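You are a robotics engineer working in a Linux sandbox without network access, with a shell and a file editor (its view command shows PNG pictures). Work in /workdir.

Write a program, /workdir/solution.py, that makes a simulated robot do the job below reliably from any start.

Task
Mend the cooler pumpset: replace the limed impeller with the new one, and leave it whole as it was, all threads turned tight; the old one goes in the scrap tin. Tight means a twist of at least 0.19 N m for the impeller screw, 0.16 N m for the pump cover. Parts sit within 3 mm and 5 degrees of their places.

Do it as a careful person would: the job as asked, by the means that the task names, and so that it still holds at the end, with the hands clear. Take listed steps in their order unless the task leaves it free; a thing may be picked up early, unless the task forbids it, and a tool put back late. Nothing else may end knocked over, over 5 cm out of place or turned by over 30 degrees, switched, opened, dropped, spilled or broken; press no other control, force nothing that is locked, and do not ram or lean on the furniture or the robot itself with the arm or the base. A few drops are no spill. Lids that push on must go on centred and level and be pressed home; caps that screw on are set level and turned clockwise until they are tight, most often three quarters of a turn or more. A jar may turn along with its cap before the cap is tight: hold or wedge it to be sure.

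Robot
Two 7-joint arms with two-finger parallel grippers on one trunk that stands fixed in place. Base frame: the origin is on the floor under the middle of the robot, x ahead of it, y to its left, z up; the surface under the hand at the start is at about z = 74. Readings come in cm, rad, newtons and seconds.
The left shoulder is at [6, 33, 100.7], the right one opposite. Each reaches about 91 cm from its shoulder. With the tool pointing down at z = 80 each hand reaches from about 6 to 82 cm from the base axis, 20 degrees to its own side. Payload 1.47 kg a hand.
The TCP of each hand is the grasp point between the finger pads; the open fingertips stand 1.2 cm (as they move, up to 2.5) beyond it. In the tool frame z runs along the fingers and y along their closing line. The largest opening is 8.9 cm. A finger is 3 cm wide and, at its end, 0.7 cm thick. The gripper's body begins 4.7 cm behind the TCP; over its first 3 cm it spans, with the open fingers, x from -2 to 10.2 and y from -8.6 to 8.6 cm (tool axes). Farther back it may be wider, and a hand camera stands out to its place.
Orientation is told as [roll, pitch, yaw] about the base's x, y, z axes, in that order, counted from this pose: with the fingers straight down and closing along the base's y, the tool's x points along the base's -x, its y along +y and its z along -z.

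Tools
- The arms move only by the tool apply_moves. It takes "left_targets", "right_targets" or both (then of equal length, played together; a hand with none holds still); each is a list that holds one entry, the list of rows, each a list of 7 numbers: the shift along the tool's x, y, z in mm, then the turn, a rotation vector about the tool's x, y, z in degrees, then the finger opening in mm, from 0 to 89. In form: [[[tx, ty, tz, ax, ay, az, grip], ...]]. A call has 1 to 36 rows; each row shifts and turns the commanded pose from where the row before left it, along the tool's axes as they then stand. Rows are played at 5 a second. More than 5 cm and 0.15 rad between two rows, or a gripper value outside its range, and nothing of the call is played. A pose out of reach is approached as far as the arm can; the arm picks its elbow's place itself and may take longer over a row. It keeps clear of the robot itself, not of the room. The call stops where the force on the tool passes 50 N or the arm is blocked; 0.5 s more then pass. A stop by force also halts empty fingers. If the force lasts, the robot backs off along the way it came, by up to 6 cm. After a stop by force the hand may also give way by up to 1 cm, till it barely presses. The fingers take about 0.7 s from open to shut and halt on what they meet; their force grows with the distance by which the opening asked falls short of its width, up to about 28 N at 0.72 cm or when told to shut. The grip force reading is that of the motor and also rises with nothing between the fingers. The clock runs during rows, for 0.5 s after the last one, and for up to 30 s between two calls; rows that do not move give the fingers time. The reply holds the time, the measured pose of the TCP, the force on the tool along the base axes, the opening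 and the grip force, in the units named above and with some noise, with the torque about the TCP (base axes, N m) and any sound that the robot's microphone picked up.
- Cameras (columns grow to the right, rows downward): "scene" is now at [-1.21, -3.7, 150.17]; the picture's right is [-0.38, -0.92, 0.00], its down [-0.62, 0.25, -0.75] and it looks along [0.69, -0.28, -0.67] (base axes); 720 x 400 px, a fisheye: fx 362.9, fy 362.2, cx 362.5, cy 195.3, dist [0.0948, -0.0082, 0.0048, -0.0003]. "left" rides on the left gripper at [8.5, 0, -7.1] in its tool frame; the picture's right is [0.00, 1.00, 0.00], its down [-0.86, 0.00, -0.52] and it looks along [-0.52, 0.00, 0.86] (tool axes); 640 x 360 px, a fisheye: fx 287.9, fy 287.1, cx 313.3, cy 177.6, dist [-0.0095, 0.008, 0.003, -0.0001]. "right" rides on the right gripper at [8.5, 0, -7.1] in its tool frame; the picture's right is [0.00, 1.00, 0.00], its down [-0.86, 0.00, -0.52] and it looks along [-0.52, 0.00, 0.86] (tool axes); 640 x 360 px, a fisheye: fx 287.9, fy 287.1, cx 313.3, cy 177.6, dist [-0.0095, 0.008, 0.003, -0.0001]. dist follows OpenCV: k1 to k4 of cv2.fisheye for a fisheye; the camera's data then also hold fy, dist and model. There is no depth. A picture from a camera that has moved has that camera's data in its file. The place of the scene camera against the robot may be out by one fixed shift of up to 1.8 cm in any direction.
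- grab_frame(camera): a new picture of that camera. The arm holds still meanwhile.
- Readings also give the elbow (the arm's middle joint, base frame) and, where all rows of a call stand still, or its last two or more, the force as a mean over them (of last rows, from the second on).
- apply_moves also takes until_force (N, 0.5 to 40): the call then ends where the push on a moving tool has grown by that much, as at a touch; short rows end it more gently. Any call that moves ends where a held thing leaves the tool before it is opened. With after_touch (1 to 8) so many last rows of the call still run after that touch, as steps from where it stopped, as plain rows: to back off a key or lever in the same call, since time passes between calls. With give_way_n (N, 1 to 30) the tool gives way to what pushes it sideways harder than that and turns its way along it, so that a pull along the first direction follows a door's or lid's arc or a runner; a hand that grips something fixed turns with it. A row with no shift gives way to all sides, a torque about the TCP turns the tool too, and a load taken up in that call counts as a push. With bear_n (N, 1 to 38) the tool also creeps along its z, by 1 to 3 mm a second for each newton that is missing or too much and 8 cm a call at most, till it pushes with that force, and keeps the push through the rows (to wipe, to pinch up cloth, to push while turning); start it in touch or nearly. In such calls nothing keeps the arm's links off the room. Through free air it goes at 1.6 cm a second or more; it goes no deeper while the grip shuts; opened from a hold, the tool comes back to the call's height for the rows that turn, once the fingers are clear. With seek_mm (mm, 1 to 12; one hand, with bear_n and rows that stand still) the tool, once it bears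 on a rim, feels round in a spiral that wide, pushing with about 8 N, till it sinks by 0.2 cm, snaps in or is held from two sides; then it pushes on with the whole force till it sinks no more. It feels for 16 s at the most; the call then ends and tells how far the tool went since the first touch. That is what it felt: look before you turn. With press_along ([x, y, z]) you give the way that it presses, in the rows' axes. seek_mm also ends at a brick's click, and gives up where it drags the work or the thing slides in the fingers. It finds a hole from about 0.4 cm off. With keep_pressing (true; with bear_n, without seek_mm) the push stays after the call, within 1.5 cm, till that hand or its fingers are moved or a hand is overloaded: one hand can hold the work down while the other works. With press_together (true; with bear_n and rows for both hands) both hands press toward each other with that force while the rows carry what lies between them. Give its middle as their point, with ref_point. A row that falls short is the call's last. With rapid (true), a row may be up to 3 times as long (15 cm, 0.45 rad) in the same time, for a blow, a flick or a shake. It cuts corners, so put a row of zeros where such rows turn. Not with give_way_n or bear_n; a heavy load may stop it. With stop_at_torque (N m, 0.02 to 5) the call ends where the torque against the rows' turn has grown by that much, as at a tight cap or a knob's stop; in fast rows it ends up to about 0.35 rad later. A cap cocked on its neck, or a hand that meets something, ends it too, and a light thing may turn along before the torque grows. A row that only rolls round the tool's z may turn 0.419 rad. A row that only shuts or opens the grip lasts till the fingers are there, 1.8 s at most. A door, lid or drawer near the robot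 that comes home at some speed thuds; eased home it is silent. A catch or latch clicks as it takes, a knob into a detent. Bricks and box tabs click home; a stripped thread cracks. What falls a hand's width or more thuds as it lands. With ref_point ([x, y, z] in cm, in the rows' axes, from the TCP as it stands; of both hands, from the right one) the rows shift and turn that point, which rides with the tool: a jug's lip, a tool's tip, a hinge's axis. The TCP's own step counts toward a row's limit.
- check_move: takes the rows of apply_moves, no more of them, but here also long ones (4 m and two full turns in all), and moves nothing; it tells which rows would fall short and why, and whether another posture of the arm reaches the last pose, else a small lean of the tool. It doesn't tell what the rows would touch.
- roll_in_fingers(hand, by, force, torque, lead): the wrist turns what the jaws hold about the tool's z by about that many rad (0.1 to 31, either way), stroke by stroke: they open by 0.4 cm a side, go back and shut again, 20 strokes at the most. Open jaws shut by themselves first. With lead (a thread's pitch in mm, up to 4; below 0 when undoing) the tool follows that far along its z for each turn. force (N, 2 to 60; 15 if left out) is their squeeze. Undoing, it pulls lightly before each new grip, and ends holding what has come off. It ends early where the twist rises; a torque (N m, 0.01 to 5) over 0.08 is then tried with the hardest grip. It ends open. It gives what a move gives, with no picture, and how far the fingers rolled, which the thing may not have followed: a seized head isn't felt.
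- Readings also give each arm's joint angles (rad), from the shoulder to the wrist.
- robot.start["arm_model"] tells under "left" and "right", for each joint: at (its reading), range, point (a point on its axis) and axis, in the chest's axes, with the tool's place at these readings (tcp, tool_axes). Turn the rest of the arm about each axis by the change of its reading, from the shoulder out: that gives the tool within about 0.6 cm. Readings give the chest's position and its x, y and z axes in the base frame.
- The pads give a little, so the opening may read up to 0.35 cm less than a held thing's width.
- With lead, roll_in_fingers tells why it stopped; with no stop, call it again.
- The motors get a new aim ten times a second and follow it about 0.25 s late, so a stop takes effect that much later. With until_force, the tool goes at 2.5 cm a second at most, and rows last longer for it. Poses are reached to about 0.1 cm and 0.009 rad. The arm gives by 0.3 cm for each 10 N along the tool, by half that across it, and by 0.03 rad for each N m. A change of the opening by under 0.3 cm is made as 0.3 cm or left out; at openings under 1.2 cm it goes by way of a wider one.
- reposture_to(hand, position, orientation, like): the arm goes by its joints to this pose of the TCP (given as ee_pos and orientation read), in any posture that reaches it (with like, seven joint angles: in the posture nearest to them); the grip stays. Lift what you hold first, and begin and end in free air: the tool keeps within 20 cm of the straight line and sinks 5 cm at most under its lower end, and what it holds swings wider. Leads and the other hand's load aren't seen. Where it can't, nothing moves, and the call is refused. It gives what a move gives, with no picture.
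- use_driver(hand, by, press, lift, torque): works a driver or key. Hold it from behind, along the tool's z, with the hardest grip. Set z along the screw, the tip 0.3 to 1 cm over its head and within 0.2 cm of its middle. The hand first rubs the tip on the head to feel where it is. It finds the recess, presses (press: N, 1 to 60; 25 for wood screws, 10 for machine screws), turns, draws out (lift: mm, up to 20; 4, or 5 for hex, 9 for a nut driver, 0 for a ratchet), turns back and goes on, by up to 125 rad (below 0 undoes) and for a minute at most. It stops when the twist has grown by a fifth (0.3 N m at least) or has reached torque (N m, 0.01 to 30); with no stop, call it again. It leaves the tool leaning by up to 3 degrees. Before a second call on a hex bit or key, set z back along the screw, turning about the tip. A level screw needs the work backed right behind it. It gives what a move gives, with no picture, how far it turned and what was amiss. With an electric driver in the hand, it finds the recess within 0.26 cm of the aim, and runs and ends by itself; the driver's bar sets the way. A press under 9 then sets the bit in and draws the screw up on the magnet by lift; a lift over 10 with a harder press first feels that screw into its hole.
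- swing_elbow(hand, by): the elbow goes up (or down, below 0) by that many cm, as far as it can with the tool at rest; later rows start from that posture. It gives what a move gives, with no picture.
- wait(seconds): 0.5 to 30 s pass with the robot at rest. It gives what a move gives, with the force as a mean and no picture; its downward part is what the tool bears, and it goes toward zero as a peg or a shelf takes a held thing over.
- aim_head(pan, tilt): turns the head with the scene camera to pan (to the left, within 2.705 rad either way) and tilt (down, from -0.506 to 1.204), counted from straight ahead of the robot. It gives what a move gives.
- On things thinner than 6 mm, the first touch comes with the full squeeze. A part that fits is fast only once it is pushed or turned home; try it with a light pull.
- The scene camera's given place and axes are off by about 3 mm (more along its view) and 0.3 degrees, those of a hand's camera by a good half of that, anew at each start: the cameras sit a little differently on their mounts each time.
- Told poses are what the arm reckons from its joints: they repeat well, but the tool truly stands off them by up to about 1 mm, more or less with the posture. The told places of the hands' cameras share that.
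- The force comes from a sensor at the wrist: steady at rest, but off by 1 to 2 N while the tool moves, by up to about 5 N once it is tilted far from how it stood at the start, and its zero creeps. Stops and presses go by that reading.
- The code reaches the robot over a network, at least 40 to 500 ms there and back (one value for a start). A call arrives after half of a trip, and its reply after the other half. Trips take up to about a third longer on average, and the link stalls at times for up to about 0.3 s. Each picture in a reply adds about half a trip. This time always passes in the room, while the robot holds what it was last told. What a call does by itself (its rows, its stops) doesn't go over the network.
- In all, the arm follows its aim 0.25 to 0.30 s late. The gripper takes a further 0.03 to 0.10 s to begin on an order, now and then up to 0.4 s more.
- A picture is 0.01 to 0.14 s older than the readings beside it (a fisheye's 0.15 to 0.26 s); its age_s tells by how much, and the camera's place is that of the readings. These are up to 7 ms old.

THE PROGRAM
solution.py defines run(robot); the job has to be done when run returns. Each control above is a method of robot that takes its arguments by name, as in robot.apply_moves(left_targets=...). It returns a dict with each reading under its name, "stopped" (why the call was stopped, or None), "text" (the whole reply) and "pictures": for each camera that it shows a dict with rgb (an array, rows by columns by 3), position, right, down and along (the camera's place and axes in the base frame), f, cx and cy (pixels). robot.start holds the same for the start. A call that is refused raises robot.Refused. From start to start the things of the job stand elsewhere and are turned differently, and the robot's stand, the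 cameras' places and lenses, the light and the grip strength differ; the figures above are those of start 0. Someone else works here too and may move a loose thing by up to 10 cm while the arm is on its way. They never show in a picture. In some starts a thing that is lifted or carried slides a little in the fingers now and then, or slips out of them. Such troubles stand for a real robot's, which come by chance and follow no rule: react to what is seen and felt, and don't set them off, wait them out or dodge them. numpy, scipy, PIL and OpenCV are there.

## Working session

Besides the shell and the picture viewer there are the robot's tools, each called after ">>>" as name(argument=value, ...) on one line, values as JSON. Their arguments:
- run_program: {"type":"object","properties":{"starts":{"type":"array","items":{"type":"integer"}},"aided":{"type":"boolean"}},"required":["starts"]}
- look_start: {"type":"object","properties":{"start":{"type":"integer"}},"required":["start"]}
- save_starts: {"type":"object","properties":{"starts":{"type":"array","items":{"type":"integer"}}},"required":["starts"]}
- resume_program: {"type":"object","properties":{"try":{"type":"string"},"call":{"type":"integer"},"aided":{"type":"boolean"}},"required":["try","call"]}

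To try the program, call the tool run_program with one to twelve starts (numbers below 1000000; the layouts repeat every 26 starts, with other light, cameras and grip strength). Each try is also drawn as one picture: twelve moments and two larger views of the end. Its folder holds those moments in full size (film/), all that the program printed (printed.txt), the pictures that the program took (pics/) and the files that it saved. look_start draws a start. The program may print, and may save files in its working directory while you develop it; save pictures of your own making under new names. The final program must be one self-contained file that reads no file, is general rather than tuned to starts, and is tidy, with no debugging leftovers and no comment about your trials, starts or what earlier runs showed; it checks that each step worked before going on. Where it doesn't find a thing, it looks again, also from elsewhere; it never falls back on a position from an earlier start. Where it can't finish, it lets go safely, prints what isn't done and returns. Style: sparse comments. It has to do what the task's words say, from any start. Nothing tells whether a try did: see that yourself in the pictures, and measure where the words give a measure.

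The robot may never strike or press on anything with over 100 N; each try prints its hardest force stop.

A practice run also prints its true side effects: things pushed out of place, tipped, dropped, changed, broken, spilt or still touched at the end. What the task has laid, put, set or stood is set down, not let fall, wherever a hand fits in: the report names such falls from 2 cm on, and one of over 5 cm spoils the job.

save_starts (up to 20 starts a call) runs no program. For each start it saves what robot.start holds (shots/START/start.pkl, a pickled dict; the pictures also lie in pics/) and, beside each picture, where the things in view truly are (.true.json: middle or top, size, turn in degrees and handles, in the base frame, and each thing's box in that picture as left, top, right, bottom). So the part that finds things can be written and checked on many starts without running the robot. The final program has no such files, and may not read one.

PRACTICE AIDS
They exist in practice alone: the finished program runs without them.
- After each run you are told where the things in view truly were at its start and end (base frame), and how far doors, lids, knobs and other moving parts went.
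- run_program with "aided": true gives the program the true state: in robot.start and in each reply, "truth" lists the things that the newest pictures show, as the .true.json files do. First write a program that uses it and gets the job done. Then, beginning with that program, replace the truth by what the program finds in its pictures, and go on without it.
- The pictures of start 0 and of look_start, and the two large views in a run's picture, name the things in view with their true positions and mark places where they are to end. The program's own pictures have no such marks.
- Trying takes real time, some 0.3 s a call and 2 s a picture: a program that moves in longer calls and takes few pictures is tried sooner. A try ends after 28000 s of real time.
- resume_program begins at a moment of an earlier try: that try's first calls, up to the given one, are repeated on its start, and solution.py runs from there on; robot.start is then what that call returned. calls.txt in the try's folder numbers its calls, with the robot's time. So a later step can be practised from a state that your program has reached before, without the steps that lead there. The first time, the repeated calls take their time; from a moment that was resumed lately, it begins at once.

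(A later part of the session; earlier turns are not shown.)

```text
49 t155.1 R r15 {'until_force': 2.0} [65.02, -5.01, 94.67] [ 0.1 -0.1 55.5] F [-0.5, 0.2, 1.0] Tz -0.01 w 0.0 J 0.4 0.7 0.1 1.1 -0.0 1.3 2.6 stopped in row 11 (right hand): TOUCH
50 t156.2 R r1  [64.99, -5.03, 95.25] [ 0.1 -0.1 55.5] F [-0.4, 0.3, 0.4] Tz -0.02 w 0.0 J 0.4 0.7 0.1 1.1 -0.0 1.3 2.6 
   >> top screw 0.03
51 t157.3 R r1  [65.0, -5.03, 95.27] [ 0.1 -0.1 55.5] F [-0.3, 0.1, 0.4] Tz -0.02 w 1.99 J 0.4 0.7 0.1 1.1 -0.0 1.3 2.6 
52 t159.7 R r5  [64.97, -4.99, 94.34] [ 0.1 -0.1 55.6] F [-0.7, 1.4, 1.5] Tz -0.02 w 0.89 J 0.4 0.7 0.1 1.1 -0.0 1.3 2.6 
53 t163.1 R r13  [64.97, -4.99, 94.43] [ 0.  -0.1 -4.7] F [-1.0, 0.7, 0.1] Tz 0.01 w 0.89 J -0.1 0.9 0.9 1.1 -0.7 1.4 -2.3 
54 t167.8 R r17  [64.98, -4.96, 94.46] [-0.1 -0.2 55.2] F [0.7, 1.3, 1.4] Tz -0.04 w 0.89 J 0.4 0.7 0.1 1.1 -0.0 1.3 2.6 
55 t171.2 R r13  [65.01, -4.99, 94.51] [-0.1  0.  -4.6] F [-0.4, 1.1, -0.3] Tz 0.0 w 0.89 J -0.0 0.9 0.9 1.1 -0.6 1.4 -2.3 
56 t176.4 R r17  [64.96, -4.99, 94.56] [ 0.1 -0.2 55.4] F [-1.6, 0.8, 0.2] Tz -0.02 w 0.89 J 0.4 0.7 0.0 1.1 -0.0 1.3 2.6 
57 t179.8 R r13  [64.95, -4.97, 94.58] [ 0.1 -0.1 -4.7] F [-0.7, 0.8, -1.9] Tz -0.02 w 0.89 J -0.0 0.8 0.9 1.1 -0.6 1.4 -2.3 
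58 t184.9 R r17  [64.92, -4.94, 94.87] [ 0.1  0.  55.1] F [-1.8, 0.1, 4.5] Tz -0.03 w 0.0 J 0.4 0.7 0.1 1.1 -0.0 1.3 2.6 
Traceback (most recent call last):
  File "solution.py", line 833, in run
    _run(_Spy(robot))
    ~~~~^^^^^^^^^^^^^
  File "solution.py", line 788, in run
    step()
    ~~~~^^
  File "solution.py", line 689, in remove_impeller
    self.unscrew(self.screw, 6.3, 0.08, 100)
    ~~~~~~~~~~~~^^^^^^^^^^^^^^^^^^^^^^^^^^^^
  File "solution.py", line 599, in unscrew
    undone -= self.wind(part, -300, pitch, min(undone / 360, turns) * pitch)[0]
              ~~~~~~~~~^^^^^^^^^^^^^^^^^^^^^^^^^^^^^^^^^^^^^^^^^^^^^^^^^^^^^
  File "solution.py", line 585, in wind
    raise Trouble(f'the fingers missed the {part.name}')
<run_path>.Trouble: the fingers missed the screw

start 9: the program ran to its end; ended at 207 s after 73 calls; force stops 0; side effects: kpump screw is still touched; picture: runs/018_start9/film.png
truly, at the start (base frame, cm): new impeller middle [53.0, -20.1, 75.4], turned -168.0 degrees; pump cover middle [65.0, 0.0, 90.6], turned -90.0 degrees; pump strainer middle [65.0, 0.0, 91.3], turned -90.0 degrees; kpump scrap top [74.1, 22.4, 74.4], turned -123.0 degrees
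truly, at the end (base frame, cm): new impeller middle [53.0, -20.1, 75.4], turned -168.0 degrees; impeller screw middle [65.0, 0.0, 91.7], turned 28.0 degrees; pump cover middle [48.0, 9.9, 75.9], turned 92.0 degrees; pump strainer middle [48.0, -8.1, 77.8], turned -90.0 degrees; limed impeller middle [65.0, 0.0, 90.3], turned -90.0 degrees; kpump scrap top [74.1, 22.4, 74.4], turned -123.0 degrees; stubby screwdriver middle [69.0, -26.6, 79.5], turned 91.0 degrees; scrap tin middle [74.1, 22.4, 75.6], turned -123.0 degrees; leaflet middle [96.4, 23.6, 87.3], turned -85.0 degrees
 0.0] Tz 0.0 w 0.0 J 0.5 0.8 -0.0 0.9 0.0 1.5 2.6 
57 t163.9 R r15 {'until_force': 2.0} [65.0, 0.18, 94.81] [ 0.1  0.  59.3] F [-0.2, 0.0, 0.4] Tz 0.01 w 0.0 J 0.5 0.8 -0.0 0.9 0.0 1.4 2.6 stopped in row 11 (right hand): TOUCH
58 t164.7 R r1  [65.01, 0.15, 95.36] [ 0.1  0.1 59.3] F [-0.1, -0.4, -0.2] Tz 0.0 w 0.0 J 0.5 0.8 -0.0 0.9 0.0 1.4 2.6 
   >> top screw 0.02
59 t165.7 R r1  [65.02, 0.16, 95.38] [ 0.1  0.  59.3] F [-0.1, -0.4, 0.1] Tz -0.01 w 2.0 J 0.5 0.8 -0.0 0.9 0.0 1.4 2.6 
60 t167.7 R r5  [65.04, 0.19, 94.5] [ 0.1  0.  59.3] F [-0.4, 0.1, 2.1] Tz -0.02 w 0.88 J 0.5 0.8 -0.0 0.9 0.0 1.4 2.6 
61 t170.9 R r13  [65.06, 0.1, 94.58] [ 0.2 -0.2 -0.5] F [0.3, -1.3, -0.3] Tz 0.01 w 0.88 J 0.2 0.9 0.8 0.9 -0.6 1.5 -2.4 
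62 t175.4 R r17  [64.99, 0.16, 94.6] [ 0.   0.  59.2] F [-1.0, 0.1, -0.2] Tz -0.02 w 0.88 J 0.5 0.8 -0.1 0.9 0.0 1.4 2.6 
63 t178.7 R r13  [65.02, 0.12, 94.67] [-0.2 -0.1 -0.4] F [-0.9, -0.2, 0.1] Tz 0.01 w 0.88 J 0.2 0.9 0.7 0.9 -0.6 1.5 -2.4 
64 t183.1 R r17  [65.0, 0.13, 94.7] [ 0.2 -0.1 59.5] F [-0.9, 0.0, -0.3] Tz -0.02 w 0.88 J 0.5 0.8 -0.0 0.9 0.0 1.4 2.6 
65 t186.3 R r13  [65.02, 0.12, 94.77] [-0.2 -0.2 -0.4] F [-0.4, 0.3, -2.6] Tz 0.02 w 0.88 J 0.2 0.9 0.8 0.9 -0.6 1.5 -2.4 
66 t190.8 R r17  [65.01, 0.15, 94.79] [ 0.   0.3 59.1] F [-2.0, 0.0, 0.3] Tz -0.02 w 0.88 J 0.5 0.8 -0.1 0.9 0.0 1.4 2.6 
67 t194.2 R r13  [65.01, 0.13, 94.84] [-0.1  0.  -0.7] F [-0.6, -0.4, -1.8] Tz -0.01 w 0.88 J 0.2 0.9 0.7 0.9 -0.6 1.5 -2.4 
68 t198.6 R r17  [64.97, 0.12, 94.87] [-0.2  0.2 59.5] F [-0.7, -0.5, 0.0] Tz -0.01 w 0.88 J 0.5 0.8 -0.0 0.9 0.0 1.4 2.6 
69 t201.8 R r13  [64.99, 0.1, 94.94] [ 0.   0.1 -0.6] F [-0.9, 0.9, -0.2] Tz -0.02 w 0.88 J 0.2 0.9 0.8 0.9 -0.6 1.5 -2.4 
70 t206.6 R r17  [65.0, 0.13, 95.13] [ 0.1 -0.2 59.2] F [-0.6, 0.0, 2.5] Tz -0.01 w 0.0 J 0.5 0.8 -0.0 0.9 0.0 1.4 2.6 
Traceback (most recent call last):
  File "solution.py", line 833, in run
    _run(_Spy(robot))
    ~~~~^^^^^^^^^^^^^
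  File "solution.py", line 788, in run
    step()
    ~~~~^^
  File "solution.py", line 689, in remove_impeller
    self.unscrew(self.screw, 6.3, 0.08, 100)
    ~~~~~~~~~~~~^^^^^^^^^^^^^^^^^^^^^^^^^^^^
  File "solution.py", line 599, in unscrew
    undone -= self.wind(part, -300, pitch, min(undone / 360, turns) * pitch)[0]
              ~~~~~~~~~^^^^^^^^^^^^^^^^^^^^^^^^^^^^^^^^^^^^^^^^^^^^^^^^^^^^^
  File "solution.py", line 585, in wind
    raise Trouble(f'the fingers missed the {part.name}')
<run_path>.Trouble: the fingers missed the screw

start 10: the program ran to its end; ended at 232 s after 65 calls; force stops 0; side effects: kpump screw is still touched; picture: runs/018_start10/film.png
truly, at the start (base frame, cm): new impeller middle [53.4, -7.5, 75.4], turned -167.0 degrees; pump cover middle [65.0, 5.0, 90.6], turned -90.0 degrees; pump strainer middle [65.0, 5.0, 91.3], turned -90.0 degrees; kpump scrap top [59.4, 36.2, 74.4], turned -113.0 degrees
truly, at the end (base frame, cm): new impeller middle [53.4, -7.5, 75.4], turned -167.0 degrees; impeller screw middle [65.0, 5.0, 91.7], turned 125.0 degrees; pump cover middle [50.0, 18.0, 75.9], turned 90.0 degrees; pump strainer middle [46.0, 4.0, 77.8], turned -100.0 degrees; limed impeller middle [65.0, 5.0, 90.3], turned -90.0 degrees; kpump scrap top [59.4, 36.2, 74.4], turned -113.0 degrees; stubby screwdriver middle [69.0, -21.7, 79.5], turned 90.0 degrees; leaflet middle [89.0, 26.4, 87.3], turned -93.0 degrees; scrap tin middle [59.4, 36.2, 75.6], turned -113.0 degrees
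-0.2 -0.7 -0.0 2.3 0.2 1.4 -2.8 
49 t191.1 L r13  [64.93, 4.9, 96.04] [0.2 0.1 4.8] F [-0.7, 0.5, 0.0] Tz -0.01 w 1.99 J 3.1 -0.9 -2.1 1.0 -0.8 1.5 -2.3 
50 t192.7 L r3  [64.95, 4.89, 95.49] [0.2 0.1 4.8] F [-0.2, 0.5, 0.7] Tz 0.01 w 0.0 J 3.1 -0.9 -2.1 1.1 -0.8 1.5 -2.3 
51 t195.3 L r15 {'until_force': 2.0} [64.96, 4.9, 94.62] [0.2 0.2 4.8] F [-0.6, 0.6, 0.6] Tz 0.01 w 0.0 J 3.0 -0.9 -2.1 1.1 -0.8 1.5 -2.3 stopped in row 10 (left hand): TOUCH
52 t196.2 L r1  [64.96, 4.91, 95.23] [0.2 0.1 4.8] F [-0.4, 0.6, 0.2] Tz 0.01 w 0.0 J 3.0 -0.9 -2.1 1.1 -0.8 1.5 -2.3 
   >> top screw 0.02
53 t197.4 L r1  [64.95, 4.88, 95.22] [0.2 0.1 4.7] F [-0.4, 0.4, -0.1] Tz 0.01 w 1.99 J 3.1 -0.9 -2.1 1.1 -0.8 1.5 -2.3 
54 t199.5 L r5  [64.97, 4.89, 94.37] [-0.2  0.1  4.4] F [2.5, -2.5, 1.4] Tz 0.02 w 0.87 J 3.0 -0.9 -2.1 1.1 -0.8 1.5 -2.3 
55 t202.8 L r13  [64.95, 4.87, 94.42] [  0.1  -0.4 -55.2] F [0.8, -2.2, 0.8] Tz 0.0 w 0.87 J 3.1 -0.9 -2.1 1.1 -0.7 1.5 2.9 
56 t207.4 L r17  [64.91, 4.87, 94.41] [-0.1  0.1  4.5] F [-0.3, -1.7, 0.7] Tz -0.01 w 0.87 J 3.0 -1.2 -1.6 1.1 -1.2 1.7 -2.2 
57 t210.7 L r13  [64.91, 4.91, 94.45] [ -0.2   0.1 -55.4] F [-1.0, -0.9, -2.3] Tz 0.02 w 0.87 J 3.1 -0.9 -2.1 1.1 -0.7 1.5 3.0 
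58 t215.3 L r17  [64.96, 4.87, 94.52] [-0.2  0.2  4.3] F [0.5, -1.4, 0.0] Tz 0.0 w 0.87 J 3.0 -1.2 -1.6 1.1 -1.2 1.7 -2.2 
59 t218.8 L r13  [64.95, 4.9, 94.56] [  0.   -0.1 -55.4] F [0.3, -3.1, -0.4] Tz -0.01 w 0.87 J 3.1 -0.9 -2.1 1.1 -0.7 1.5 2.9 
60 t223.3 L r17  [64.94, 4.87, 94.63] [-0.3  0.1  4.6] F [0.9, -1.8, 0.2] Tz 0.0 w 0.87 J 3.0 -1.2 -1.6 1.1 -1.2 1.7 -2.2 
61 t226.6 L r13  [64.94, 4.89, 94.67] [  0.   -0.3 -55.2] F [0.7, -2.6, 0.3] Tz 0.0 w 0.87 J 3.0 -0.9 -2.1 1.1 -0.8 1.5 3.0 
62 t231.1 L r17  [64.95, 4.92, 94.91] [-0.3  0.   4.3] F [-0.2, 0.4, 3.6] Tz -0.01 w 0.0 J 3.0 -1.2 -1.6 1.1 -1.2 1.7 -2.2 
Traceback (most recent call last):
  File "solution.py", line 833, in run
    _run(_Spy(robot))
    ~~~~^^^^^^^^^^^^^
  File "solution.py", line 788, in run
    step()
    ~~~~^^
  File "solution.py", line 689, in remove_impeller
    self.unscrew(self.screw, 6.3, 0.08, 100)
    ~~~~~~~~~~~~^^^^^^^^^^^^^^^^^^^^^^^^^^^^
  File "solution.py", line 599, in unscrew
    undone -= self.wind(part, -300, pitch, min(undone / 360, turns) * pitch)[0]
              ~~~~~~~~~^^^^^^^^^^^^^^^^^^^^^^^^^^^^^^^^^^^^^^^^^^^^^^^^^^^^^
  File "solution.py", line 585, in wind
    raise Trouble(f'the fingers missed the {part.name}')
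<run_path>.Trouble: the fingers missed the screw

start 12: the program ran to its end; ended at 180 s after 63 calls; force stops 0; side effects: kpump screw is still touched; picture: runs/018_start12/film.png
truly, at the start (base frame, cm): new impeller middle [70.2, -17.4, 75.4], turned -94.0 degrees; pump cover middle [65.0, -5.0, 90.6], turned -90.0 degrees; pump strainer middle [65.0, -5.0, 91.3], turned -90.0 degrees; kpump scrap top [64.8, 19.2, 74.4], turned -70.0 degrees
truly, at the end (base frame, cm): new impeller middle [70.2, -17.4, 75.4], turned -94.0 degrees; impeller screw middle [65.0, -5.0, 91.7], turned 172.0 degrees; pump cover middle [48.1, 6.0, 75.9], turned 94.0 degrees; pump strainer middle [48.0, -12.0, 77.8], turned -90.0 degrees; limed impeller middle [65.0, -5.0, 90.3], turned -90.0 degrees; kpump scrap top [64.8, 19.2, 74.4], turned -70.0 degrees; stubby screwdriver middle [69.1, -31.6, 79.5], turned 90.0 degrees; scrap tin middle [64.8, 19.2, 75.6], turned -70.0 degrees; leaflet middle [93.7, 26.6, 87.3], turned -80.0 degrees
-0.4 1.1 -1.4 
   >> STEP remove_impeller
47 t139.6 R r21  [64.99, -4.89, 96.03] [ 0.2  0.2 55.3] F [0.0, -0.1, -0.2] Tz -0.01 w 1.95 J 0.4 0.7 0.0 1.1 -0.0 1.4 2.6 
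48 t141.2 R r3  [64.99, -4.94, 95.55] [ 0.2  0.2 55.4] F [0.1, -0.2, -0.1] Tz 0.0 w 0.0 J 0.4 0.7 0.0 1.1 -0.0 1.4 2.6 
49 t143.7 R r15 {'until_force': 2.0} [65.05, -4.9, 94.66] [ 0.2  0.2 55.4] F [0.1, -0.1, 0.7] Tz 0.0 w 0.0 J 0.4 0.7 0.0 1.1 -0.0 1.3 2.6 stopped in row 10 (right hand): TOUCH
50 t144.5 R r1  [65.03, -4.9, 95.32] [-0.2  0.  55.4] F [0.0, -0.1, -0.5] Tz 0.0 w 0.0 J 0.4 0.7 0.0 1.1 -0.0 1.3 2.6 
   >> top screw 0.02
51 t145.5 R r1  [65.02, -4.91, 95.32] [-0.2  0.  55.4] F [0.1, 0.0, -0.1] Tz 0.0 w 2.0 J 0.4 0.7 0.0 1.1 -0.0 1.3 2.6 
52 t147.6 R r5  [64.99, -5.0, 94.42] [-0.2  0.  55.3] F [-1.8, -1.8, 2.0] Tz -0.01 w 0.88 J 0.4 0.7 0.0 1.1 -0.0 1.3 2.6 
53 t150.7 R r13  [64.97, -4.95, 94.46] [-0.1 -0.1 -4.2] F [0.2, -0.4, 0.4] Tz 0.01 w 0.88 J -0.0 0.8 0.8 1.1 -0.6 1.4 -2.3 
54 t155.3 R r17  [64.99, -4.97, 94.43] [ 0.1  0.  55.6] F [0.1, -0.2, -0.1] Tz -0.01 w 0.88 J 0.5 0.7 -0.0 1.1 0.0 1.3 2.6 
55 t158.5 R r13  [64.98, -4.96, 94.49] [-0.1  0.  -4.5] F [-0.5, -0.5, -0.1] Tz 0.02 w 0.88 J -0.0 0.8 0.9 1.1 -0.6 1.4 -2.3 
56 t163.1 R r17  [65.01, -4.99, 94.57] [ 0.2 -0.1 55.2] F [-0.4, 0.0, 0.1] Tz -0.02 w 0.88 J 0.4 0.7 -0.0 1.1 0.0 1.3 2.6 
57 t166.3 R r13  [65.03, -4.98, 94.6] [-0.1 -0.1 -4.4] F [-0.5, -0.7, -0.3] Tz -0.01 w 0.88 J -0.0 0.8 0.9 1.1 -0.6 1.4 -2.3 
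58 t170.9 R r17  [65.04, -4.96, 94.58] [ 0.1  0.  55.3] F [0.5, 0.0, 0.1] Tz -0.01 w 0.88 J 0.4 0.7 0.0 1.1 -0.0 1.3 2.6 
59 t174.8 R r13  [65.05, -4.99, 94.65] [ 0.1 -0.1 -4.5] F [-0.3, -0.1, -3.1] Tz 0.0 w 0.88 J -0.0 0.8 0.9 1.1 -0.6 1.4 -2.3 
60 t179.4 R r17  [65.05, -4.94, 94.94] [ 0.1 -0.2 55.5] F [-0.5, 0.8, 1.9] Tz 0.0 w 0.0 J 0.4 0.7 0.0 1.1 -0.0 1.3 2.6 
Traceback (most recent call last):
  File "solution.py", line 833, in run
    _run(_Spy(robot))
    ~~~~^^^^^^^^^^^^^
  File "solution.py", line 788, in run
    step()
    ~~~~^^
  File "solution.py", line 689, in remove_impeller
    self.unscrew(self.screw, 6.3, 0.08, 100)
    ~~~~~~~~~~~~^^^^^^^^^^^^^^^^^^^^^^^^^^^^
  File "solution.py", line 599, in unscrew
    undone -= self.wind(part, -300, pitch, min(undone / 360, turns) * pitch)[0]
              ~~~~~~~~~^^^^^^^^^^^^^^^^^^^^^^^^^^^^^^^^^^^^^^^^^^^^^^^^^^^^^
  File "solution.py", line 585, in wind
    raise Trouble(f'the fingers missed the {part.name}')
<run_path>.Trouble: the fingers missed the screw

start 13: the program ran to its end; ended at 172 s after 60 calls; force stops 0; side effects: kpump screw is still touched; picture: runs/018_start13/film.png
truly, at the start (base frame, cm): new impeller middle [77.3, -19.0, 75.4], turned -41.0 degrees; pump cover middle [65.0, -10.0, 90.6], turned -90.0 degrees; pump strainer middle [65.0, -10.0, 91.3], turned -90.0 degrees; kpump scrap top [71.9, 15.9, 74.4], turned -69.0 degrees
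truly, at the end (base frame, cm): new impeller middle [77.3, -19.0, 75.4], turned -41.0 degrees; pump cover middle [47.9, 0.0, 75.9], turned 92.0 degrees; pump strainer middle [47.9, -17.9, 77.8], turned -91.0 degrees; limed impeller middle [65.0, -10.0, 90.3], turned -90.0 degrees; kpump scrap top [71.9, 15.9, 74.4], turned -69.0 degrees; stubby screwdriver middle [69.0, -36.6, 79.5], turned 90.0 degrees; scrap tin middle [71.9, 15.9, 75.6], turned -69.0 degrees; leaflet middle [94.5, 8.6, 87.3], turned -78.0 degrees
0.1  2.48]
   >> holster 0.03
46 t138.8 R r4  [68.91, -37.08, 87.44] [  0.    0.2 -83.7] F [-0.1, 0.1, 0.3] Tz 0.01 w 5.08 J -0.6 0.8 0.7 1.4 -0.5 1.2 -1.5 
   >> STEP remove_impeller
47 t143.7 R r21  [65.03, -10.0, 96.23] [ 0.  -0.1 51.3] F [0.0, -0.2, 0.2] Tz 0.0 w 1.96 J 0.3 0.6 0.2 1.2 -0.1 1.3 2.7 
48 t145.4 R r3  [65.04, -10.06, 95.7] [ 0.   0.  51.4] F [0.0, 0.0, 0.2] Tz 0.0 w 0.0 J 0.3 0.6 0.2 1.3 -0.1 1.3 2.7 
49 t148.2 R r15 {'until_force': 2.0} [65.07, -10.04, 94.78] [ 0.   0.  51.4] F [-0.1, -0.2, 0.9] Tz 0.0 w 0.0 J 0.3 0.6 0.2 1.3 -0.1 1.3 2.7 stopped in row 11 (right hand): TOUCH
50 t149.1 R r1  [65.07, -10.05, 95.41] [ 0.   0.  51.4] F [-0.1, 0.0, 0.2] Tz 0.0 w 0.0 J 0.3 0.6 0.2 1.3 -0.1 1.3 2.7 
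   >> top screw 0.02
51 t150.2 R r1  [65.07, -10.05, 95.39] [ 0.   0.  51.4] F [0.0, 0.2, 0.2] Tz 0.0 w 2.0 J 0.3 0.6 0.2 1.3 -0.1 1.3 2.7 
52 t152.3 R r5  [65.07, -10.04, 94.49] [ 0.   0.  51.4] F [0.5, 0.2, 2.1] Tz 0.01 w 0.88 J 0.3 0.6 0.2 1.3 -0.1 1.3 2.7 
53 t155.6 R r13  [65.06, -10.07, 94.52] [ 0.3 -0.2 -8.9] F [-0.4, 0.2, 0.1] Tz -0.02 w 0.88 J -0.2 0.8 1.0 1.3 -0.7 1.4 -2.3 
54 t160.2 R r17  [65.05, -10.06, 94.54] [-0.1 -0.3 51. ] F [0.7, 0.8, 0.9] Tz -0.01 w 0.88 J 0.3 0.6 0.2 1.3 -0.1 1.3 2.7 
55 t163.5 R r13  [65.04, -10.06, 94.57] [ 0.1 -0.1 -8.5] F [-0.1, 1.0, -1.7] Tz 0.01 w 0.88 J -0.2 0.8 1.0 1.2 -0.7 1.4 -2.3 
56 t168.1 R r17  [65.07, -10.06, 94.76] [-0.1 -0.4 51.2] F [-1.0, -0.5, 1.4] Tz -0.02 w 0.88 J 0.3 0.6 0.1 1.3 -0.1 1.3 2.7 
57 t171.5 R r13  [65.05, -10.05, 94.94] [  0.3   0.  -48. ] F [0.2, 0.2, 1.2] Tz 0.01 w 0.0 J -0.2 0.8 0.9 1.3 -0.6 1.4 -1.6 stopped in row 12 (right hand): the held thing left the tool
Traceback (most recent call last):
  File "solution.py", line 833, in run
    _run(_Spy(robot))
    ~~~~^^^^^^^^^^^^^
  File "solution.py", line 788, in run
    step()
    ~~~~^^
  File "solution.py", line 689, in remove_impeller
    self.unscrew(self.screw, 6.3, 0.08, 100)
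    ~~~~~~~~~~~~^^^^^^^^^^^^^^^^^^^^^^^^^^^^
  File "solution.py", line 599, in unscrew
    undone -= self.wind(part, -300, pitch, min(undone / 360, turns) * pitch)[0]
              ~~~~~~~~~^^^^^^^^^^^^^^^^^^^^^^^^^^^^^^^^^^^^^^^^^^^^^^^^^^^^^
  File "solution.py", line 587, in wind
    stopped = arm.go(replace(start.raised(-pitch * angle / 360), yaw=start.yaw - angle), **options)
  File "solution.py", line 308, in go
    raise Trouble(f'the {self.name} arm did not get where it should')
<run_path>.Trouble: the right arm did not get where it should

start 16: the program ran to its end; ended at 250 s after 68 calls; force stops 0; side effects: kpump screw is still touched; picture: runs/018_start16/film.png
truly, at the start (base frame, cm): new impeller middle [47.0, -6.5, 75.4], turned 101.0 degrees; pump cover middle [65.0, 5.0, 90.6], turned -90.0 degrees; pump strainer middle [65.0, 5.0, 91.3], turned -90.0 degrees; kpump scrap top [63.0, 30.2, 74.4], turned -121.0 degrees; scrap tin middle [63.0, 30.2, 75.6], turned -121.0 degrees
truly, at the end (base frame, cm): new impeller middle [47.0, -6.5, 75.4], turned 101.0 degrees; impeller screw middle [65.0, 5.0, 91.6], turned 156.0 degrees; pump cover middle [48.0, 20.0, 75.9], turned 90.0 degrees; pump strainer middle [46.0, 5.9, 77.8], turned -99.0 degrees; limed impeller middle [65.0, 5.0, 90.3], turned -90.0 degrees; kpump scrap top [63.0, 30.2, 74.4], turned -121.0 degrees; stubby screwdriver middle [69.0, -21.7, 79.5], turned 88.0 degrees; scrap tin middle [63.0, 30.2, 75.6], turned -121.0 degrees; leaflet middle [94.5, 27.7, 87.3], turned -78.0 degrees
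0.0 0.7 0.2 1.4 -0.2 1.1 -1.4 
        T stubby screwdriver [69.0, -21.7, 79.5] tilt 83 yaw 88.0 rel [0.42 0.38 7.92]
   >> STEP remove_impeller
53 t209.0 R r17  [36.0, -35.89, 111.17] [ 16.7  -2.8 -36.3] F [-0.3, 0.6, -0.5] Tz -0.04 w 5.16 J -0.2 -0.7 -0.1 2.3 0.2 1.4 -2.8 
54 t212.7 L r13  [65.05, 5.03, 96.05] [-0.2 -0.1  4.7] F [0.2, -0.2, -0.3] Tz -0.01 w 1.97 J 3.0 -1.1 -1.6 1.0 -1.2 1.7 -2.2 
55 t214.7 L r3  [65.02, 5.15, 95.49] [-0.2  0.   4.7] F [0.2, -0.1, -0.2] Tz 0.0 w 0.0 J 3.0 -1.2 -1.6 1.0 -1.2 1.7 -2.2 
56 t217.6 L r15 {'until_force': 2.0} [65.01, 5.1, 94.66] [-0.2  0.   4.7] F [0.3, -0.3, 0.3] Tz -0.01 w 0.0 J 3.0 -1.2 -1.6 1.1 -1.2 1.7 -2.2 stopped in row 10 (left hand): TOUCH
57 t218.7 L r1  [65.03, 5.11, 95.3] [-0.2  0.   4.7] F [0.2, -0.3, -0.6] Tz 0.0 w 0.0 J 3.0 -1.2 -1.6 1.0 -1.2 1.7 -2.2 
   >> top screw -0.01
58 t220.2 L r1  [65.03, 5.1, 95.27] [-0.2  0.   4.7] F [0.1, -0.3, -0.5] Tz 0.0 w 2.0 J 3.0 -1.2 -1.6 1.0 -1.2 1.7 -2.2 
59 t222.7 L r5  [65.03, 5.08, 94.37] [-0.2 -0.1  4.7] F [0.4, -1.1, 1.0] Tz 0.0 w 0.87 J 3.0 -1.2 -1.6 1.1 -1.2 1.7 -2.2 
60 t226.2 L r13  [65.04, 5.05, 94.42] [ -0.1  -0.1 -55.3] F [0.3, -0.1, 0.1] Tz 0.02 w 0.87 J 3.1 -0.9 -2.2 1.1 -0.7 1.5 2.9 
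61 t231.0 L r17  [65.06, 5.06, 94.45] [0.  0.1 4.5] F [0.1, 0.6, -0.4] Tz -0.01 w 0.87 J 3.0 -1.2 -1.6 1.1 -1.2 1.7 -2.2 
62 t234.5 L r13  [65.06, 5.03, 94.54] [ -0.1   0.1 -55.4] F [0.8, -0.5, 0.4] Tz 0.02 w 0.87 J 3.1 -0.9 -2.1 1.1 -0.7 1.5 2.9 
63 t239.3 L r17  [64.98, 5.06, 94.54] [0.  0.  4.5] F [0.0, -1.1, -0.2] Tz 0.0 w 0.87 J 3.0 -1.2 -1.6 1.1 -1.2 1.7 -2.2 
64 t243.6 L r13  [65.01, 5.1, 94.59] [ -0.1   0.  -55.4] F [0.2, -0.8, -2.0] Tz 0.02 w 0.87 J 3.0 -0.9 -2.1 1.1 -0.8 1.5 3.0 
65 t248.3 L r17  [65.04, 5.07, 94.87] [-0.1  0.1  4.9] F [0.1, 0.0, 2.3] Tz -0.01 w 0.0 J 3.0 -1.2 -1.6 1.0 -1.2 1.7 -2.2 
Traceback (most recent call last):
  File "solution.py", line 833, in run
    _run(_Spy(robot))
    ~~~~^^^^^^^^^^^^^
  File "solution.py", line 788, in run
    step()
    ~~~~^^
  File "solution.py", line 689, in remove_impeller
    self.unscrew(self.screw, 6.3, 0.08, 100)
    ~~~~~~~~~~~~^^^^^^^^^^^^^^^^^^^^^^^^^^^^
  File "solution.py", line 599, in unscrew
    undone -= self.wind(part, -300, pitch, min(undone / 360, turns) * pitch)[0]
              ~~~~~~~~~^^^^^^^^^^^^^^^^^^^^^^^^^^^^^^^^^^^^^^^^^^^^^^^^^^^^^
  File "solution.py", line 585, in wind
    raise Trouble(f'the fingers missed the {part.name}')
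<run_path>.Trouble: the fingers missed the screw

start 17: the program ran to its end; ended at 91 s after 45 calls; force stops 0; side effects: none; picture: runs/018_start17/film.png
truly, at the start (base frame, cm): new impeller middle [57.2, -18.2, 75.4], turned -148.0 degrees; pump cover middle [70.0, -15.0, 90.6], turned -90.0 degrees; pump strainer middle [70.0, -15.0, 91.3], turned -90.0 degrees; kpump scrap top [73.9, 15.6, 74.4], turned -99.0 degrees
truly, at the end (base frame, cm): new impeller middle [57.2, -18.2, 75.4], turned -148.0 degrees; impeller screw middle [70.0, -15.0, 91.4], turned -90.0 degrees; pump cover middle [58.0, -32.0, 75.9], turned 76.0 degrees; pump strainer middle [52.0, -6.0, 77.8], turned -90.0 degrees; limed impeller middle [70.0, -15.0, 90.3], turned -90.0 degrees; kpump scrap top [73.9, 15.6, 74.4], turned -99.0 degrees; stubby screwdriver middle [74.0, -41.7, 79.5], turned 91.0 degrees; oil can middle [106.0, -57.0, 83.3], turned 70.0 degrees
.9] F [0.0, -0.1, -0.2] Tz 0.0 w 2.88 J -0.5 0.5 0.5 2.0 -0.3 0.7 -2.4 
        T pump cover [58.0, -32.0, 76.9] tilt 0 yaw 76.0 rel [-0.    0.01  2.94]
34 t77.2 R r8 {'until_force': 2.5} [58.04, -32.01, 78.85] [ -0.1   0.1 -28.9] F [-0.4, -0.1, 0.4] Tz 0.01 w 2.88 J -0.4 0.5 0.5 2.0 -0.3 0.7 -2.4 stopped in row 8 (right hand): TOUCH
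        T pump cover [58.1, -32.0, 75.9] tilt 0 yaw 76.0 rel [-0.05  0.04  2.95]
   >> put cover [ 58. -32.  74.] 0.05
35 t78.6 R r3  [57.99, -32.0, 81.82] [ -0.1   0.1 -28.9] F [-0.1, -0.1, -0.3] Tz 0.0 w 4.51 J -0.5 0.4 0.5 2.0 -0.3 0.8 -2.4 
        T pump cover [58.0, -32.0, 75.9] tilt 0 yaw 76.0 rel [-0.02  0.02  5.92]
   >> STEP loosen_screw
   >> plan screwdriver 0.09 Pose(p=array([ 73.42, -41.73,  81.95]), yaw=np.float64(-180.0), tilt=array([ 0., -0.,  0.]))
36 t82.4 R r15  [73.36, -41.75, 87.94] [  -0.1    0.  -179.9] F [-0.1, 0.3, 0.2] Tz 0.0 w 5.32 J -0.2 0.8 0.1 1.1 -0.1 1.2 -0.1 
        T oil can [106.0, -57.0, 83.3] tilt 0 yaw 70.0 
37 grab_frame {'camera': 'right'}
   >> sight screwdriver [ 73.77 -42.03  74.76] 0.84
   >> flats 6.75 0.09
38 t83.6 R r2  [73.73, -42.04, 84.46] [  -0.1    0.  -173.2] F [0.1, 0.0, 0.4] Tz 0.01 w 5.32 J -0.2 0.9 0.1 1.1 -0.1 1.2 -0.2 
39 t85.4 R r6 {'until_force': 5.0} [73.73, -42.05, 81.96] [  -0.1   -0.1 -173.3] F [0.0, 0.1, 0.1] Tz 0.0 w 5.32 J -0.2 0.9 0.1 1.1 -0.1 1.1 -0.2 
40 t87.1 R r1  [73.73, -42.05, 81.95] [  -0.1    0.  -173.3] F [0.1, 0.0, 0.2] Tz 0.0 w 3.12 J -0.2 0.9 0.1 1.1 -0.1 1.1 -0.2 
41 t89.9 R r8  [73.89, -42.04, 81.96] [  0.   -0.1 -83.1] F [2.9, 0.1, 0.0] Tz 0.0 w 3.37 J -0.3 1.0 0.4 1.1 -0.3 1.2 -1.7 
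        T stubby screwdriver [73.9, -41.7, 79.5] tilt 83 yaw 81.0 rel [0.34 0.05 2.46]
42 t90.9 R r1  [73.8, -42.03, 81.93] [  0.   -0.1 -83.1] F [0.1, 0.1, 0.0] Tz 0.0 w 5.08 J -0.3 1.0 0.4 1.1 -0.3 1.2 -1.7 
        T stubby screwdriver [74.0, -41.7, 79.5] tilt 83 yaw 91.0 rel [0.31 0.24 2.43]
Traceback (most recent call last):
  File "solution.py", line 833, in run
    _run(_Spy(robot))
    ~~~~^^^^^^^^^^^^^
  File "solution.py", line 788, in run
    step()
    ~~~~^^
  File "solution.py", line 681, in loosen_screw
    self.drive(-140)
    ~~~~~~~~~~^^^^^^
  File "solution.py", line 657, in drive
    home = self.take(arm, part)
  File "solution.py", line 536, in take
    pose = self.centre(arm, part, pose)
  File "solution.py", line 509, in centre
    raise Trouble(f'the fingers missed the {part.name}')
<run_path>.Trouble: the fingers missed the screwdriver

start 19: the program ran to its end; ended at 76 s after 36 calls; force stops 0; side effects: none; picture: runs/018_start19/film.png
truly, at the start (base frame, cm): new impeller middle [54.2, -11.1, 75.4], turned -137.0 degrees; pump cover middle [65.0, -10.0, 90.6], turned -90.0 degrees; pump strainer middle [65.0, -10.0, 91.3], turned -90.0 degrees; kpump scrap top [77.7, 14.9, 74.4], turned -91.0 degrees
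truly, at the end (base frame, cm): new impeller middle [54.2, -11.1, 75.4], turned -137.0 degrees; impeller screw middle [65.0, -10.0, 91.4], turned -90.0 degrees; pump cover middle [50.0, -24.0, 75.9], turned 80.0 degrees; pump strainer middle [48.0, 0.0, 77.8], turned -90.0 degrees; limed impeller middle [65.0, -10.0, 90.3], turned -90.0 degrees; kpump scrap top [77.7, 14.9, 74.4], turned -91.0 degrees; stubby screwdriver middle [69.0, -36.6, 79.5], turned 90.0 degrees
01 w 2.96 J -0.0 0.7 0.6 1.3 -0.4 1.3 -2.4 
        T pump cover [65.0, -10.0, 91.8] tilt 0 yaw 90.0 rel [-0.05 -0.01  2.87]
29 t68.2 R r4  [64.96, -9.97, 97.96] [ 0.1  0.  -8.6] F [0.5, -0.1, -0.4] Tz 0.02 w 2.96 J 0.0 0.7 0.6 1.2 -0.3 1.4 -2.4 
        T pump cover [65.0, -10.0, 95.0] tilt 0 yaw 90.0 rel [-0.04 -0.03  2.96]
30 t72.0 R r16  [50.01, -24.0, 79.77] [  0.    0.  -18.2] F [0.7, 0.2, 0.3] Tz 0.01 w 2.96 J -0.4 0.3 0.6 2.3 -0.2 0.6 -2.4 
        T pump cover [50.0, -24.0, 76.9] tilt 0 yaw 80.0 rel [ 0.01 -0.    2.87]
31 t74.1 R r8 {'until_force': 2.5} [50.03, -23.99, 78.83] [  0.    0.  -18.2] F [0.3, -0.2, 0.7] Tz 0.0 w 2.96 J -0.4 0.3 0.6 2.3 -0.3 0.6 -2.4 stopped in row 8 (right hand): TOUCH
        T pump cover [50.0, -24.0, 75.9] tilt 0 yaw 80.0 rel [ 0.03 -0.02  2.93]
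   >> put cover [ 50. -24.  74.] 0.03
32 t75.5 R r3  [50.01, -24.03, 81.8] [  0.    0.  -18.2] F [0.3, 0.0, 0.2] Tz 0.0 w 4.56 J -0.4 0.2 0.6 2.3 -0.2 0.7 -2.5 
   >> STEP loosen_screw
   >> plan screwdriver 0.09 Pose(p=array([ 68.38, -36.86,  81.95]), yaw=np.float64(-180.0), tilt=array([ 0., -0.,  0.]))
Traceback (most recent call last):
  File "solution.py", line 207, in call
    reply = getattr(self.robot, name)(**arguments)
  File "solution.py", line 805, in g
    rep = f(**kw)
Refused: row 9 steps farther than a row can; nothing moved

During handling of the above exception, another exception occurred:

Traceback (most recent call last):
  File "solution.py", line 833, in run
    _run(_Spy(robot))
    ~~~~^^^^^^^^^^^^^
  File "solution.py", line 788, in run
    step()
    ~~~~^^
  File "solution.py", line 681, in loosen_screw
    self.drive(-140)
    ~~~~~~~~~~^^^^^^
  File "solution.py", line 657, in drive
    home = self.take(arm, part)
  File "solution.py", line 523, in take
    self.travel(arm, pose.raised(6.0))
    ~~~~~~~~~~~^^^^^^^^^^^^^^^^^^^^^^^
  File "solution.py", line 430, in travel
    arm.go(*moves, step=step)
    ~~~~~~^^^^^^^^^^^^^^^^^^^
  File "solution.py", line 300, in go
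    reply = self.link.call('apply_moves', **{f'{self.name}_targets': [rows[first:first + 36]]}, **options)
  File "solution.py", line 209, in call
    raise Trouble(f'{name} was refused: {refusal}')
<run_path>.Trouble: apply_moves was refused: row 9 steps farther than a row can; nothing moved

start 21: the program ran to its end; ended at 254 s after 76 calls; force stops 0; side effects: kpump screw is still touched; picture: runs/018_start21/film.png
truly, at the start (base frame, cm): new impeller middle [70.3, -23.3, 75.4], turned -123.0 degrees; pump cover middle [65.0, -10.0, 90.6], turned -90.0 degrees; pump strainer middle [65.0, -10.0, 91.3], turned -90.0 degrees; kpump scrap top [63.6, 25.3, 74.4], turned -67.0 degrees
truly, at the end (base frame, cm): new impeller middle [70.3, -23.3, 75.4], turned -123.0 degrees; impeller screw middle [65.0, -10.0, 91.9], turned 142.0 degrees; pump cover middle [48.0, -0.1, 75.9], turned 91.0 degrees; pump strainer middle [48.1, -18.0, 77.8], turned -92.0 degrees; limed impeller middle [65.0, -10.0, 90.3], turned -90.0 degrees; kpump scrap top [63.6, 25.3, 74.4], turned -67.0 degrees; stubby screwdriver middle [69.0, -36.7, 79.5], turned 89.0 degrees; leaflet middle [94.5, 10.4, 87.3], turned -83.0 degrees; scrap tin middle [63.6, 25.3, 75.6], turned -67.0 degrees

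61 t206.5 R r13  [64.96, -10.01, 94.41] [ 0.3  0.  -8.6] F [-1.0, 1.5, 0.0] Tz 0.01 w 0.88 J -0.2 0.8 0.9 1.3 -0.6 1.4 -2.3 
62 t211.0 R r17  [64.99, -10.01, 94.47] [ 0.   0.  51.2] F [-0.1, 0.2, 0.1] Tz -0.01 w 0.88 J 0.4 0.6 0.0 1.3 -0.0 1.3 2.6 
63 t214.3 R r13  [65.0, -10.0, 94.53] [ 0.   0.  -8.4] F [-0.8, 0.1, -0.2] Tz 0.02 w 0.88 J -0.2 0.8 0.9 1.3 -0.6 1.4 -2.3 
64 t218.9 R r17  [64.99, -10.03, 94.6] [ 0.1 -0.3 51.2] F [1.0, 0.1, 0.2] Tz -0.02 w 0.88 J 0.4 0.6 0.0 1.3 -0.0 1.3 2.6 
65 t222.2 R r13  [65.0, -10.0, 94.66] [ 0.1 -0.1 -8.5] F [-0.9, 0.2, 0.2] Tz -0.01 w 0.88 J -0.2 0.8 0.9 1.3 -0.6 1.4 -2.3 
66 t227.0 R r17  [65.04, -9.97, 94.66] [ 0.1 -0.1 51.5] F [-1.0, 0.9, -0.1] Tz -0.01 w 0.88 J 0.4 0.6 0.0 1.3 -0.0 1.3 2.6 
67 t230.3 R r13  [65.04, -10.0, 94.7] [ 0.1  0.  -8.3] F [0.2, 0.6, -2.4] Tz 0.01 w 0.88 J -0.2 0.8 0.9 1.2 -0.6 1.4 -2.3 
68 t234.9 R r17  [64.99, -10.04, 94.8] [ 0.1 -0.1 51.5] F [0.9, 0.1, 0.1] Tz 0.01 w 0.88 J 0.4 0.6 0.0 1.3 -0.0 1.3 2.6 
69 t238.3 R r13  [64.97, -9.99, 94.86] [-0.1 -0.1 -8.5] F [-0.1, 0.7, -0.6] Tz -0.01 w 0.84 J -0.2 0.8 0.9 1.3 -0.6 1.4 -2.3 
70 t243.0 R r17  [65.03, -10.0, 94.8] [ 0.1  0.  51.2] F [0.5, 0.1, 0.0] Tz -0.01 w 0.88 J 0.4 0.6 0.0 1.3 -0.0 1.3 2.6 
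71 t246.3 R r13  [65.02, -9.97, 94.88] [ 0.   0.  -8.6] F [-0.3, 0.5, -1.5] Tz 0.0 w 0.88 J -0.2 0.8 0.9 1.2 -0.6 1.4 -2.3 
72 t250.9 R r17  [64.98, -10.0, 94.92] [ 0.1  0.  51.4] F [-0.8, -0.1, 0.2] Tz -0.01 w 0.88 J 0.4 0.6 0.0 1.3 0.0 1.3 2.6 
73 t253.3 R r13  [65.04, -10.02, 95.09] [   0.1   -0.1 -111.3] F [0.0, 0.2, 1.9] Tz 0.0 w 0.0 J -0.0 0.7 0.6 1.3 -0.4 1.3 -0.6 stopped in row 9 (right hand): the held thing left the tool
Traceback (most recent call last):
  File "solution.py", line 833, in run
    _run(_Spy(robot))
    ~~~~^^^^^^^^^^^^^
  File "solution.py", line 788, in run
    step()
    ~~~~^^
  File "solution.py", line 689, in remove_impeller
    self.unscrew(self.screw, 6.3, 0.08, 100)
    ~~~~~~~~~~~~^^^^^^^^^^^^^^^^^^^^^^^^^^^^
  File "solution.py", line 599, in unscrew
    undone -= self.wind(part, -300, pitch, min(undone / 360, turns) * pitch)[0]
              ~~~~~~~~~^^^^^^^^^^^^^^^^^^^^^^^^^^^^^^^^^^^^^^^^^^^^^^^^^^^^^
  File "solution.py", line 587, in wind
    stopped = arm.go(replace(start.raised(-pitch * angle / 360), yaw=start.yaw - angle), **options)
  File "solution.py", line 308, in go
    raise Trouble(f'the {self.name} arm did not get where it should')
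<run_path>.Trouble: the right arm did not get where it should
```

```bash
cd /workdir && sed -n '/STEP remove_impeller/,$p' runs/018_start8/printed.txt | cut -c1-220 | head -40; sed -n '/STEP loosen/,/STEP remove_imp/p' runs/018_start8/printed.txt | cut -c1-420
```

```text
   >> STEP remove_impeller
47 t150.4 R r21  [65.01, -5.03, 96.06] [ 0.1  0.  55.5] F [-0.5, 0.3, 0.2] Tz -0.02 w 1.96 J 0.4 0.7 0.1 1.1 -0.0 1.4 2.6 
48 t152.2 R r3  [65.04, -5.01, 95.56] [ 0.1 -0.1 55.5] F [-0.3, 0.2, 0.5] Tz 0.0 w 0.0 J 0.4 0.7 0.1 1.1 -0.0 1.4 2.6 
49 t155.1 R r15 {'until_force': 2.0} [65.02, -5.01, 94.67] [ 0.1 -0.1 55.5] F [-0.5, 0.2, 1.0] Tz -0.01 w 0.0 J 0.4 0.7 0.1 1.1 -0.0 1.3 2.6 stopped in row 11 (right hand): TOUCH
50 t156.2 R r1  [64.99, -5.03, 95.25] [ 0.1 -0.1 55.5] F [-0.4, 0.3, 0.4] Tz -0.02 w 0.0 J 0.4 0.7 0.1 1.1 -0.0 1.3 2.6 
   >> top screw 0.03
51 t157.3 R r1  [65.0, -5.03, 95.27] [ 0.1 -0.1 55.5] F [-0.3, 0.1, 0.4] Tz -0.02 w 1.99 J 0.4 0.7 0.1 1.1 -0.0 1.3 2.6 
52 t159.7 R r5  [64.97, -4.99, 94.34] [ 0.1 -0.1 55.6] F [-0.7, 1.4, 1.5] Tz -0.02 w 0.89 J 0.4 0.7 0.1 1.1 -0.0 1.3 2.6 
53 t163.1 R r13  [64.97, -4.99, 94.43] [ 0.  -0.1 -4.7] F [-1.0, 0.7, 0.1] Tz 0.01 w 0.89 J -0.1 0.9 0.9 1.1 -0.7 1.4 -2.3 
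54 t167.8 R r17  [64.98, -4.96, 94.46] [-0.1 -0.2 55.2] F [0.7, 1.3, 1.4] Tz -0.04 w 0.89 J 0.4 0.7 0.1 1.1 -0.0 1.3 2.6 
55 t171.2 R r13  [65.01, -4.99, 94.51] [-0.1  0.  -4.6] F [-0.4, 1.1, -0.3] Tz 0.0 w 0.89 J -0.0 0.9 0.9 1.1 -0.6 1.4 -2.3 
56 t176.4 R r17  [64.96, -4.99, 94.56] [ 0.1 -0.2 55.4] F [-1.6, 0.8, 0.2] Tz -0.02 w 0.89 J 0.4 0.7 0.0 1.1 -0.0 1.3 2.6 
57 t179.8 R r13  [64.95, -4.97, 94.58] [ 0.1 -0.1 -4.7] F [-0.7, 0.8, -1.9] Tz -0.02 w 0.89 J -0.0 0.8 0.9 1.1 -0.6 1.4 -2.3 
58 t184.9 R r17  [64.92, -4.94, 94.87] [ 0.1  0.  55.1] F [-1.8, 0.1, 4.5] Tz -0.03 w 0.0 J 0.4 0.7 0.1 1.1 -0.0 1.3 2.6 
Traceback (most recent call last):
  File "solution.py", line 833, in run
    _run(_Spy(robot))
    ~~~~^^^^^^^^^^^^^
  File "solution.py", line 788, in run
    step()
    ~~~~^^
  File "solution.py", line 689, in remove_impeller
    self.unscrew(self.screw, 6.3, 0.08, 100)
    ~~~~~~~~~~~~^^^^^^^^^^^^^^^^^^^^^^^^^^^^
  File "solution.py", line 599, in unscrew
    undone -= self.wind(part, -300, pitch, min(undone / 360, turns) * pitch)[0]
              ~~~~~~~~~^^^^^^^^^^^^^^^^^^^^^^^^^^^^^^^^^^^^^^^^^^^^^^^^^^^^^
  File "solution.py", line 585, in wind
    raise Trouble(f'the fingers missed the {part.name}')
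<run_path>.Trouble: the fingers missed the screw

   >> STEP loosen_screw
   >> plan screwdriver 0.1 Pose(p=array([ 68.64, -31.93,  81.95]), yaw=np.float64(-180.0), tilt=array([ 0., -0.,  0.]))
33 t86.0 R r25  [68.65, -31.9, 87.87] [   0.     0.1 -179.9] F [-0.2, 0.0, 0.5] Tz -0.02 w 5.28 J -0.3 0.7 0.5 1.4 -0.3 1.1 0.2 
        T oil can [101.0, -47.0, 83.3] tilt 0 yaw 70.0 
34 grab_frame {'camera': 'right'}
   >> sight screwdriver [ 68.99 -32.03  74.76] 0.87
   >> flats 7.15 0.07
35 t87.7 R r2  [68.96, -32.02, 84.43] [  -0.1   -0.1 -172.7] F [-0.4, 0.1, 0.4] Tz -0.01 w 5.28 J -0.3 0.7 0.5 1.4 -0.4 1.1 0.1 
36 t89.5 R r5 {'until_force': 5.0} [68.94, -32.03, 81.9] [   0.    -0.2 -172.8] F [-0.4, 0.1, 0.3] Tz -0.01 w 5.28 J -0.3 0.8 0.5 1.5 -0.4 1.0 0.1 
37 t91.5 R r1  [69.0, -32.02, 81.98] [   0.     0.  -172.8] F [0.1, 0.3, 0.3] Tz -0.01 w 3.12 J -0.3 0.8 0.5 1.5 -0.4 1.0 0.1 
        T stubby screwdriver [69.0, -31.7, 79.5] tilt 83 yaw 90.0 rel [ 0.04 -0.32  2.48]
38 t94.5 R r8  [69.0, -32.05, 82.0] [  0.1  -0.1 -82.7] F [-0.2, -0.2, 0.3] Tz -0.01 w 3.36 J -0.5 0.8 0.7 1.5 -0.6 1.1 -1.3 
        T stubby screwdriver [69.0, -31.6, 79.5] tilt 83 yaw 96.0 rel [0.45 0.05 2.5 ]
39 t96.5 R r6  [68.96, -32.0, 87.15] [  0.1   0.  -82.7] F [-0.1, 0.3, -0.7] Tz -0.02 w 3.36 J -0.5 0.8 0.8 1.4 -0.6 1.2 -1.4 
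        T stubby screwdriver [69.0, -31.6, 84.7] tilt 83 yaw 96.0 rel [0.39 0.09 2.45]
40 t100.9 R r18  [64.95, -4.98, 100.02] [ 0.  -0.1 -4.6] F [-0.3, 0.3, -0.3] Tz -0.01 w 3.36 J 0.0 0.9 1.0 0.9 -0.7 1.6 -2.3 
        T stubby screwdriver [64.6, -4.9, 97.5] tilt 83 yaw 175.0 rel [0.36 0.05 2.52]
41 t102.1 R r2  [64.96, -5.01, 100.02] [ 0.  -0.1 -4.7] F [-0.2, 0.2, -0.4] Tz -0.01 w 3.36 J 0.0 0.9 1.0 0.9 -0.7 1.6 -2.3 
        T stubby screwdriver [64.6, -5.0, 97.5] tilt 83 yaw 175.0 rel [ 0.36 -0.02  2.52]
42 t133.8 R use_driver {'by': -2.44, 'press': 10, 'lift': 4} [64.96, -5.04, 99.44] [   0.6   -0.4 -128.8] F [-0.4, 0.3, -0.5] Tz -0.01 w 3.36 J 0.1 0.8 0.6 1.0 -0.4 1.5 -0.3  turned: -2.426
        T stubby screwdriver [65.3, -4.7, 97.0] tilt 83 yaw 45.0 rel [0.5  0.03 2.44]
   >> tip [ 0.02 -0.11  1.65]
43 t137.8 R r15  [68.88, -32.06, 87.09] [  0.1  -0.1 -83. ] F [-0.4, 0.2, -0.2] Tz -0.01 w 3.36 J -0.4 0.7 0.6 1.4 -0.5 1.1 -1.4 
        T stubby screwdriver [68.9, -31.6, 84.7] tilt 83 yaw 95.0 rel [0.46 0.07 2.39]
44 t139.0 R r2  [69.02, -32.04, 86.65] [  0.1  -0.1 -83. ] F [-0.3, 0.2, -0.5] Tz -0.01 w 3.36 J -0.4 0.7 0.6 1.4 -0.5 1.1 -1.4 
        T stubby screwdriver [69.0, -31.6, 84.2] tilt 83 yaw 95.0 rel [0.44 0.03 2.45]
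45 t143.5 R r17 {'until_force': 3.0} [69.0, -31.97, 82.02] [  0.1  -0.1 -83. ] F [-0.3, 0.2, 0.6] Tz -0.01 w 3.36 J -0.4 0.8 0.6 1.5 -0.5 1.0 -1.4 stopped in row 17 (right hand): TOUCH
        T stubby screwdriver [69.0, -31.6, 79.5] tilt 83 yaw 95.0 rel [0.37 0.04 2.52]
   >> holster 0.07
46 t145.3 R r4  [69.02, -31.98, 87.44] [  0.1  -0.1 -83. ] F [-0.6, 0.2, 0.4] Tz 0.0 w 5.04 J -0.4 0.7 0.6 1.4 -0.5 1.1 -1.4 
   >> STEP remove_impeller
```

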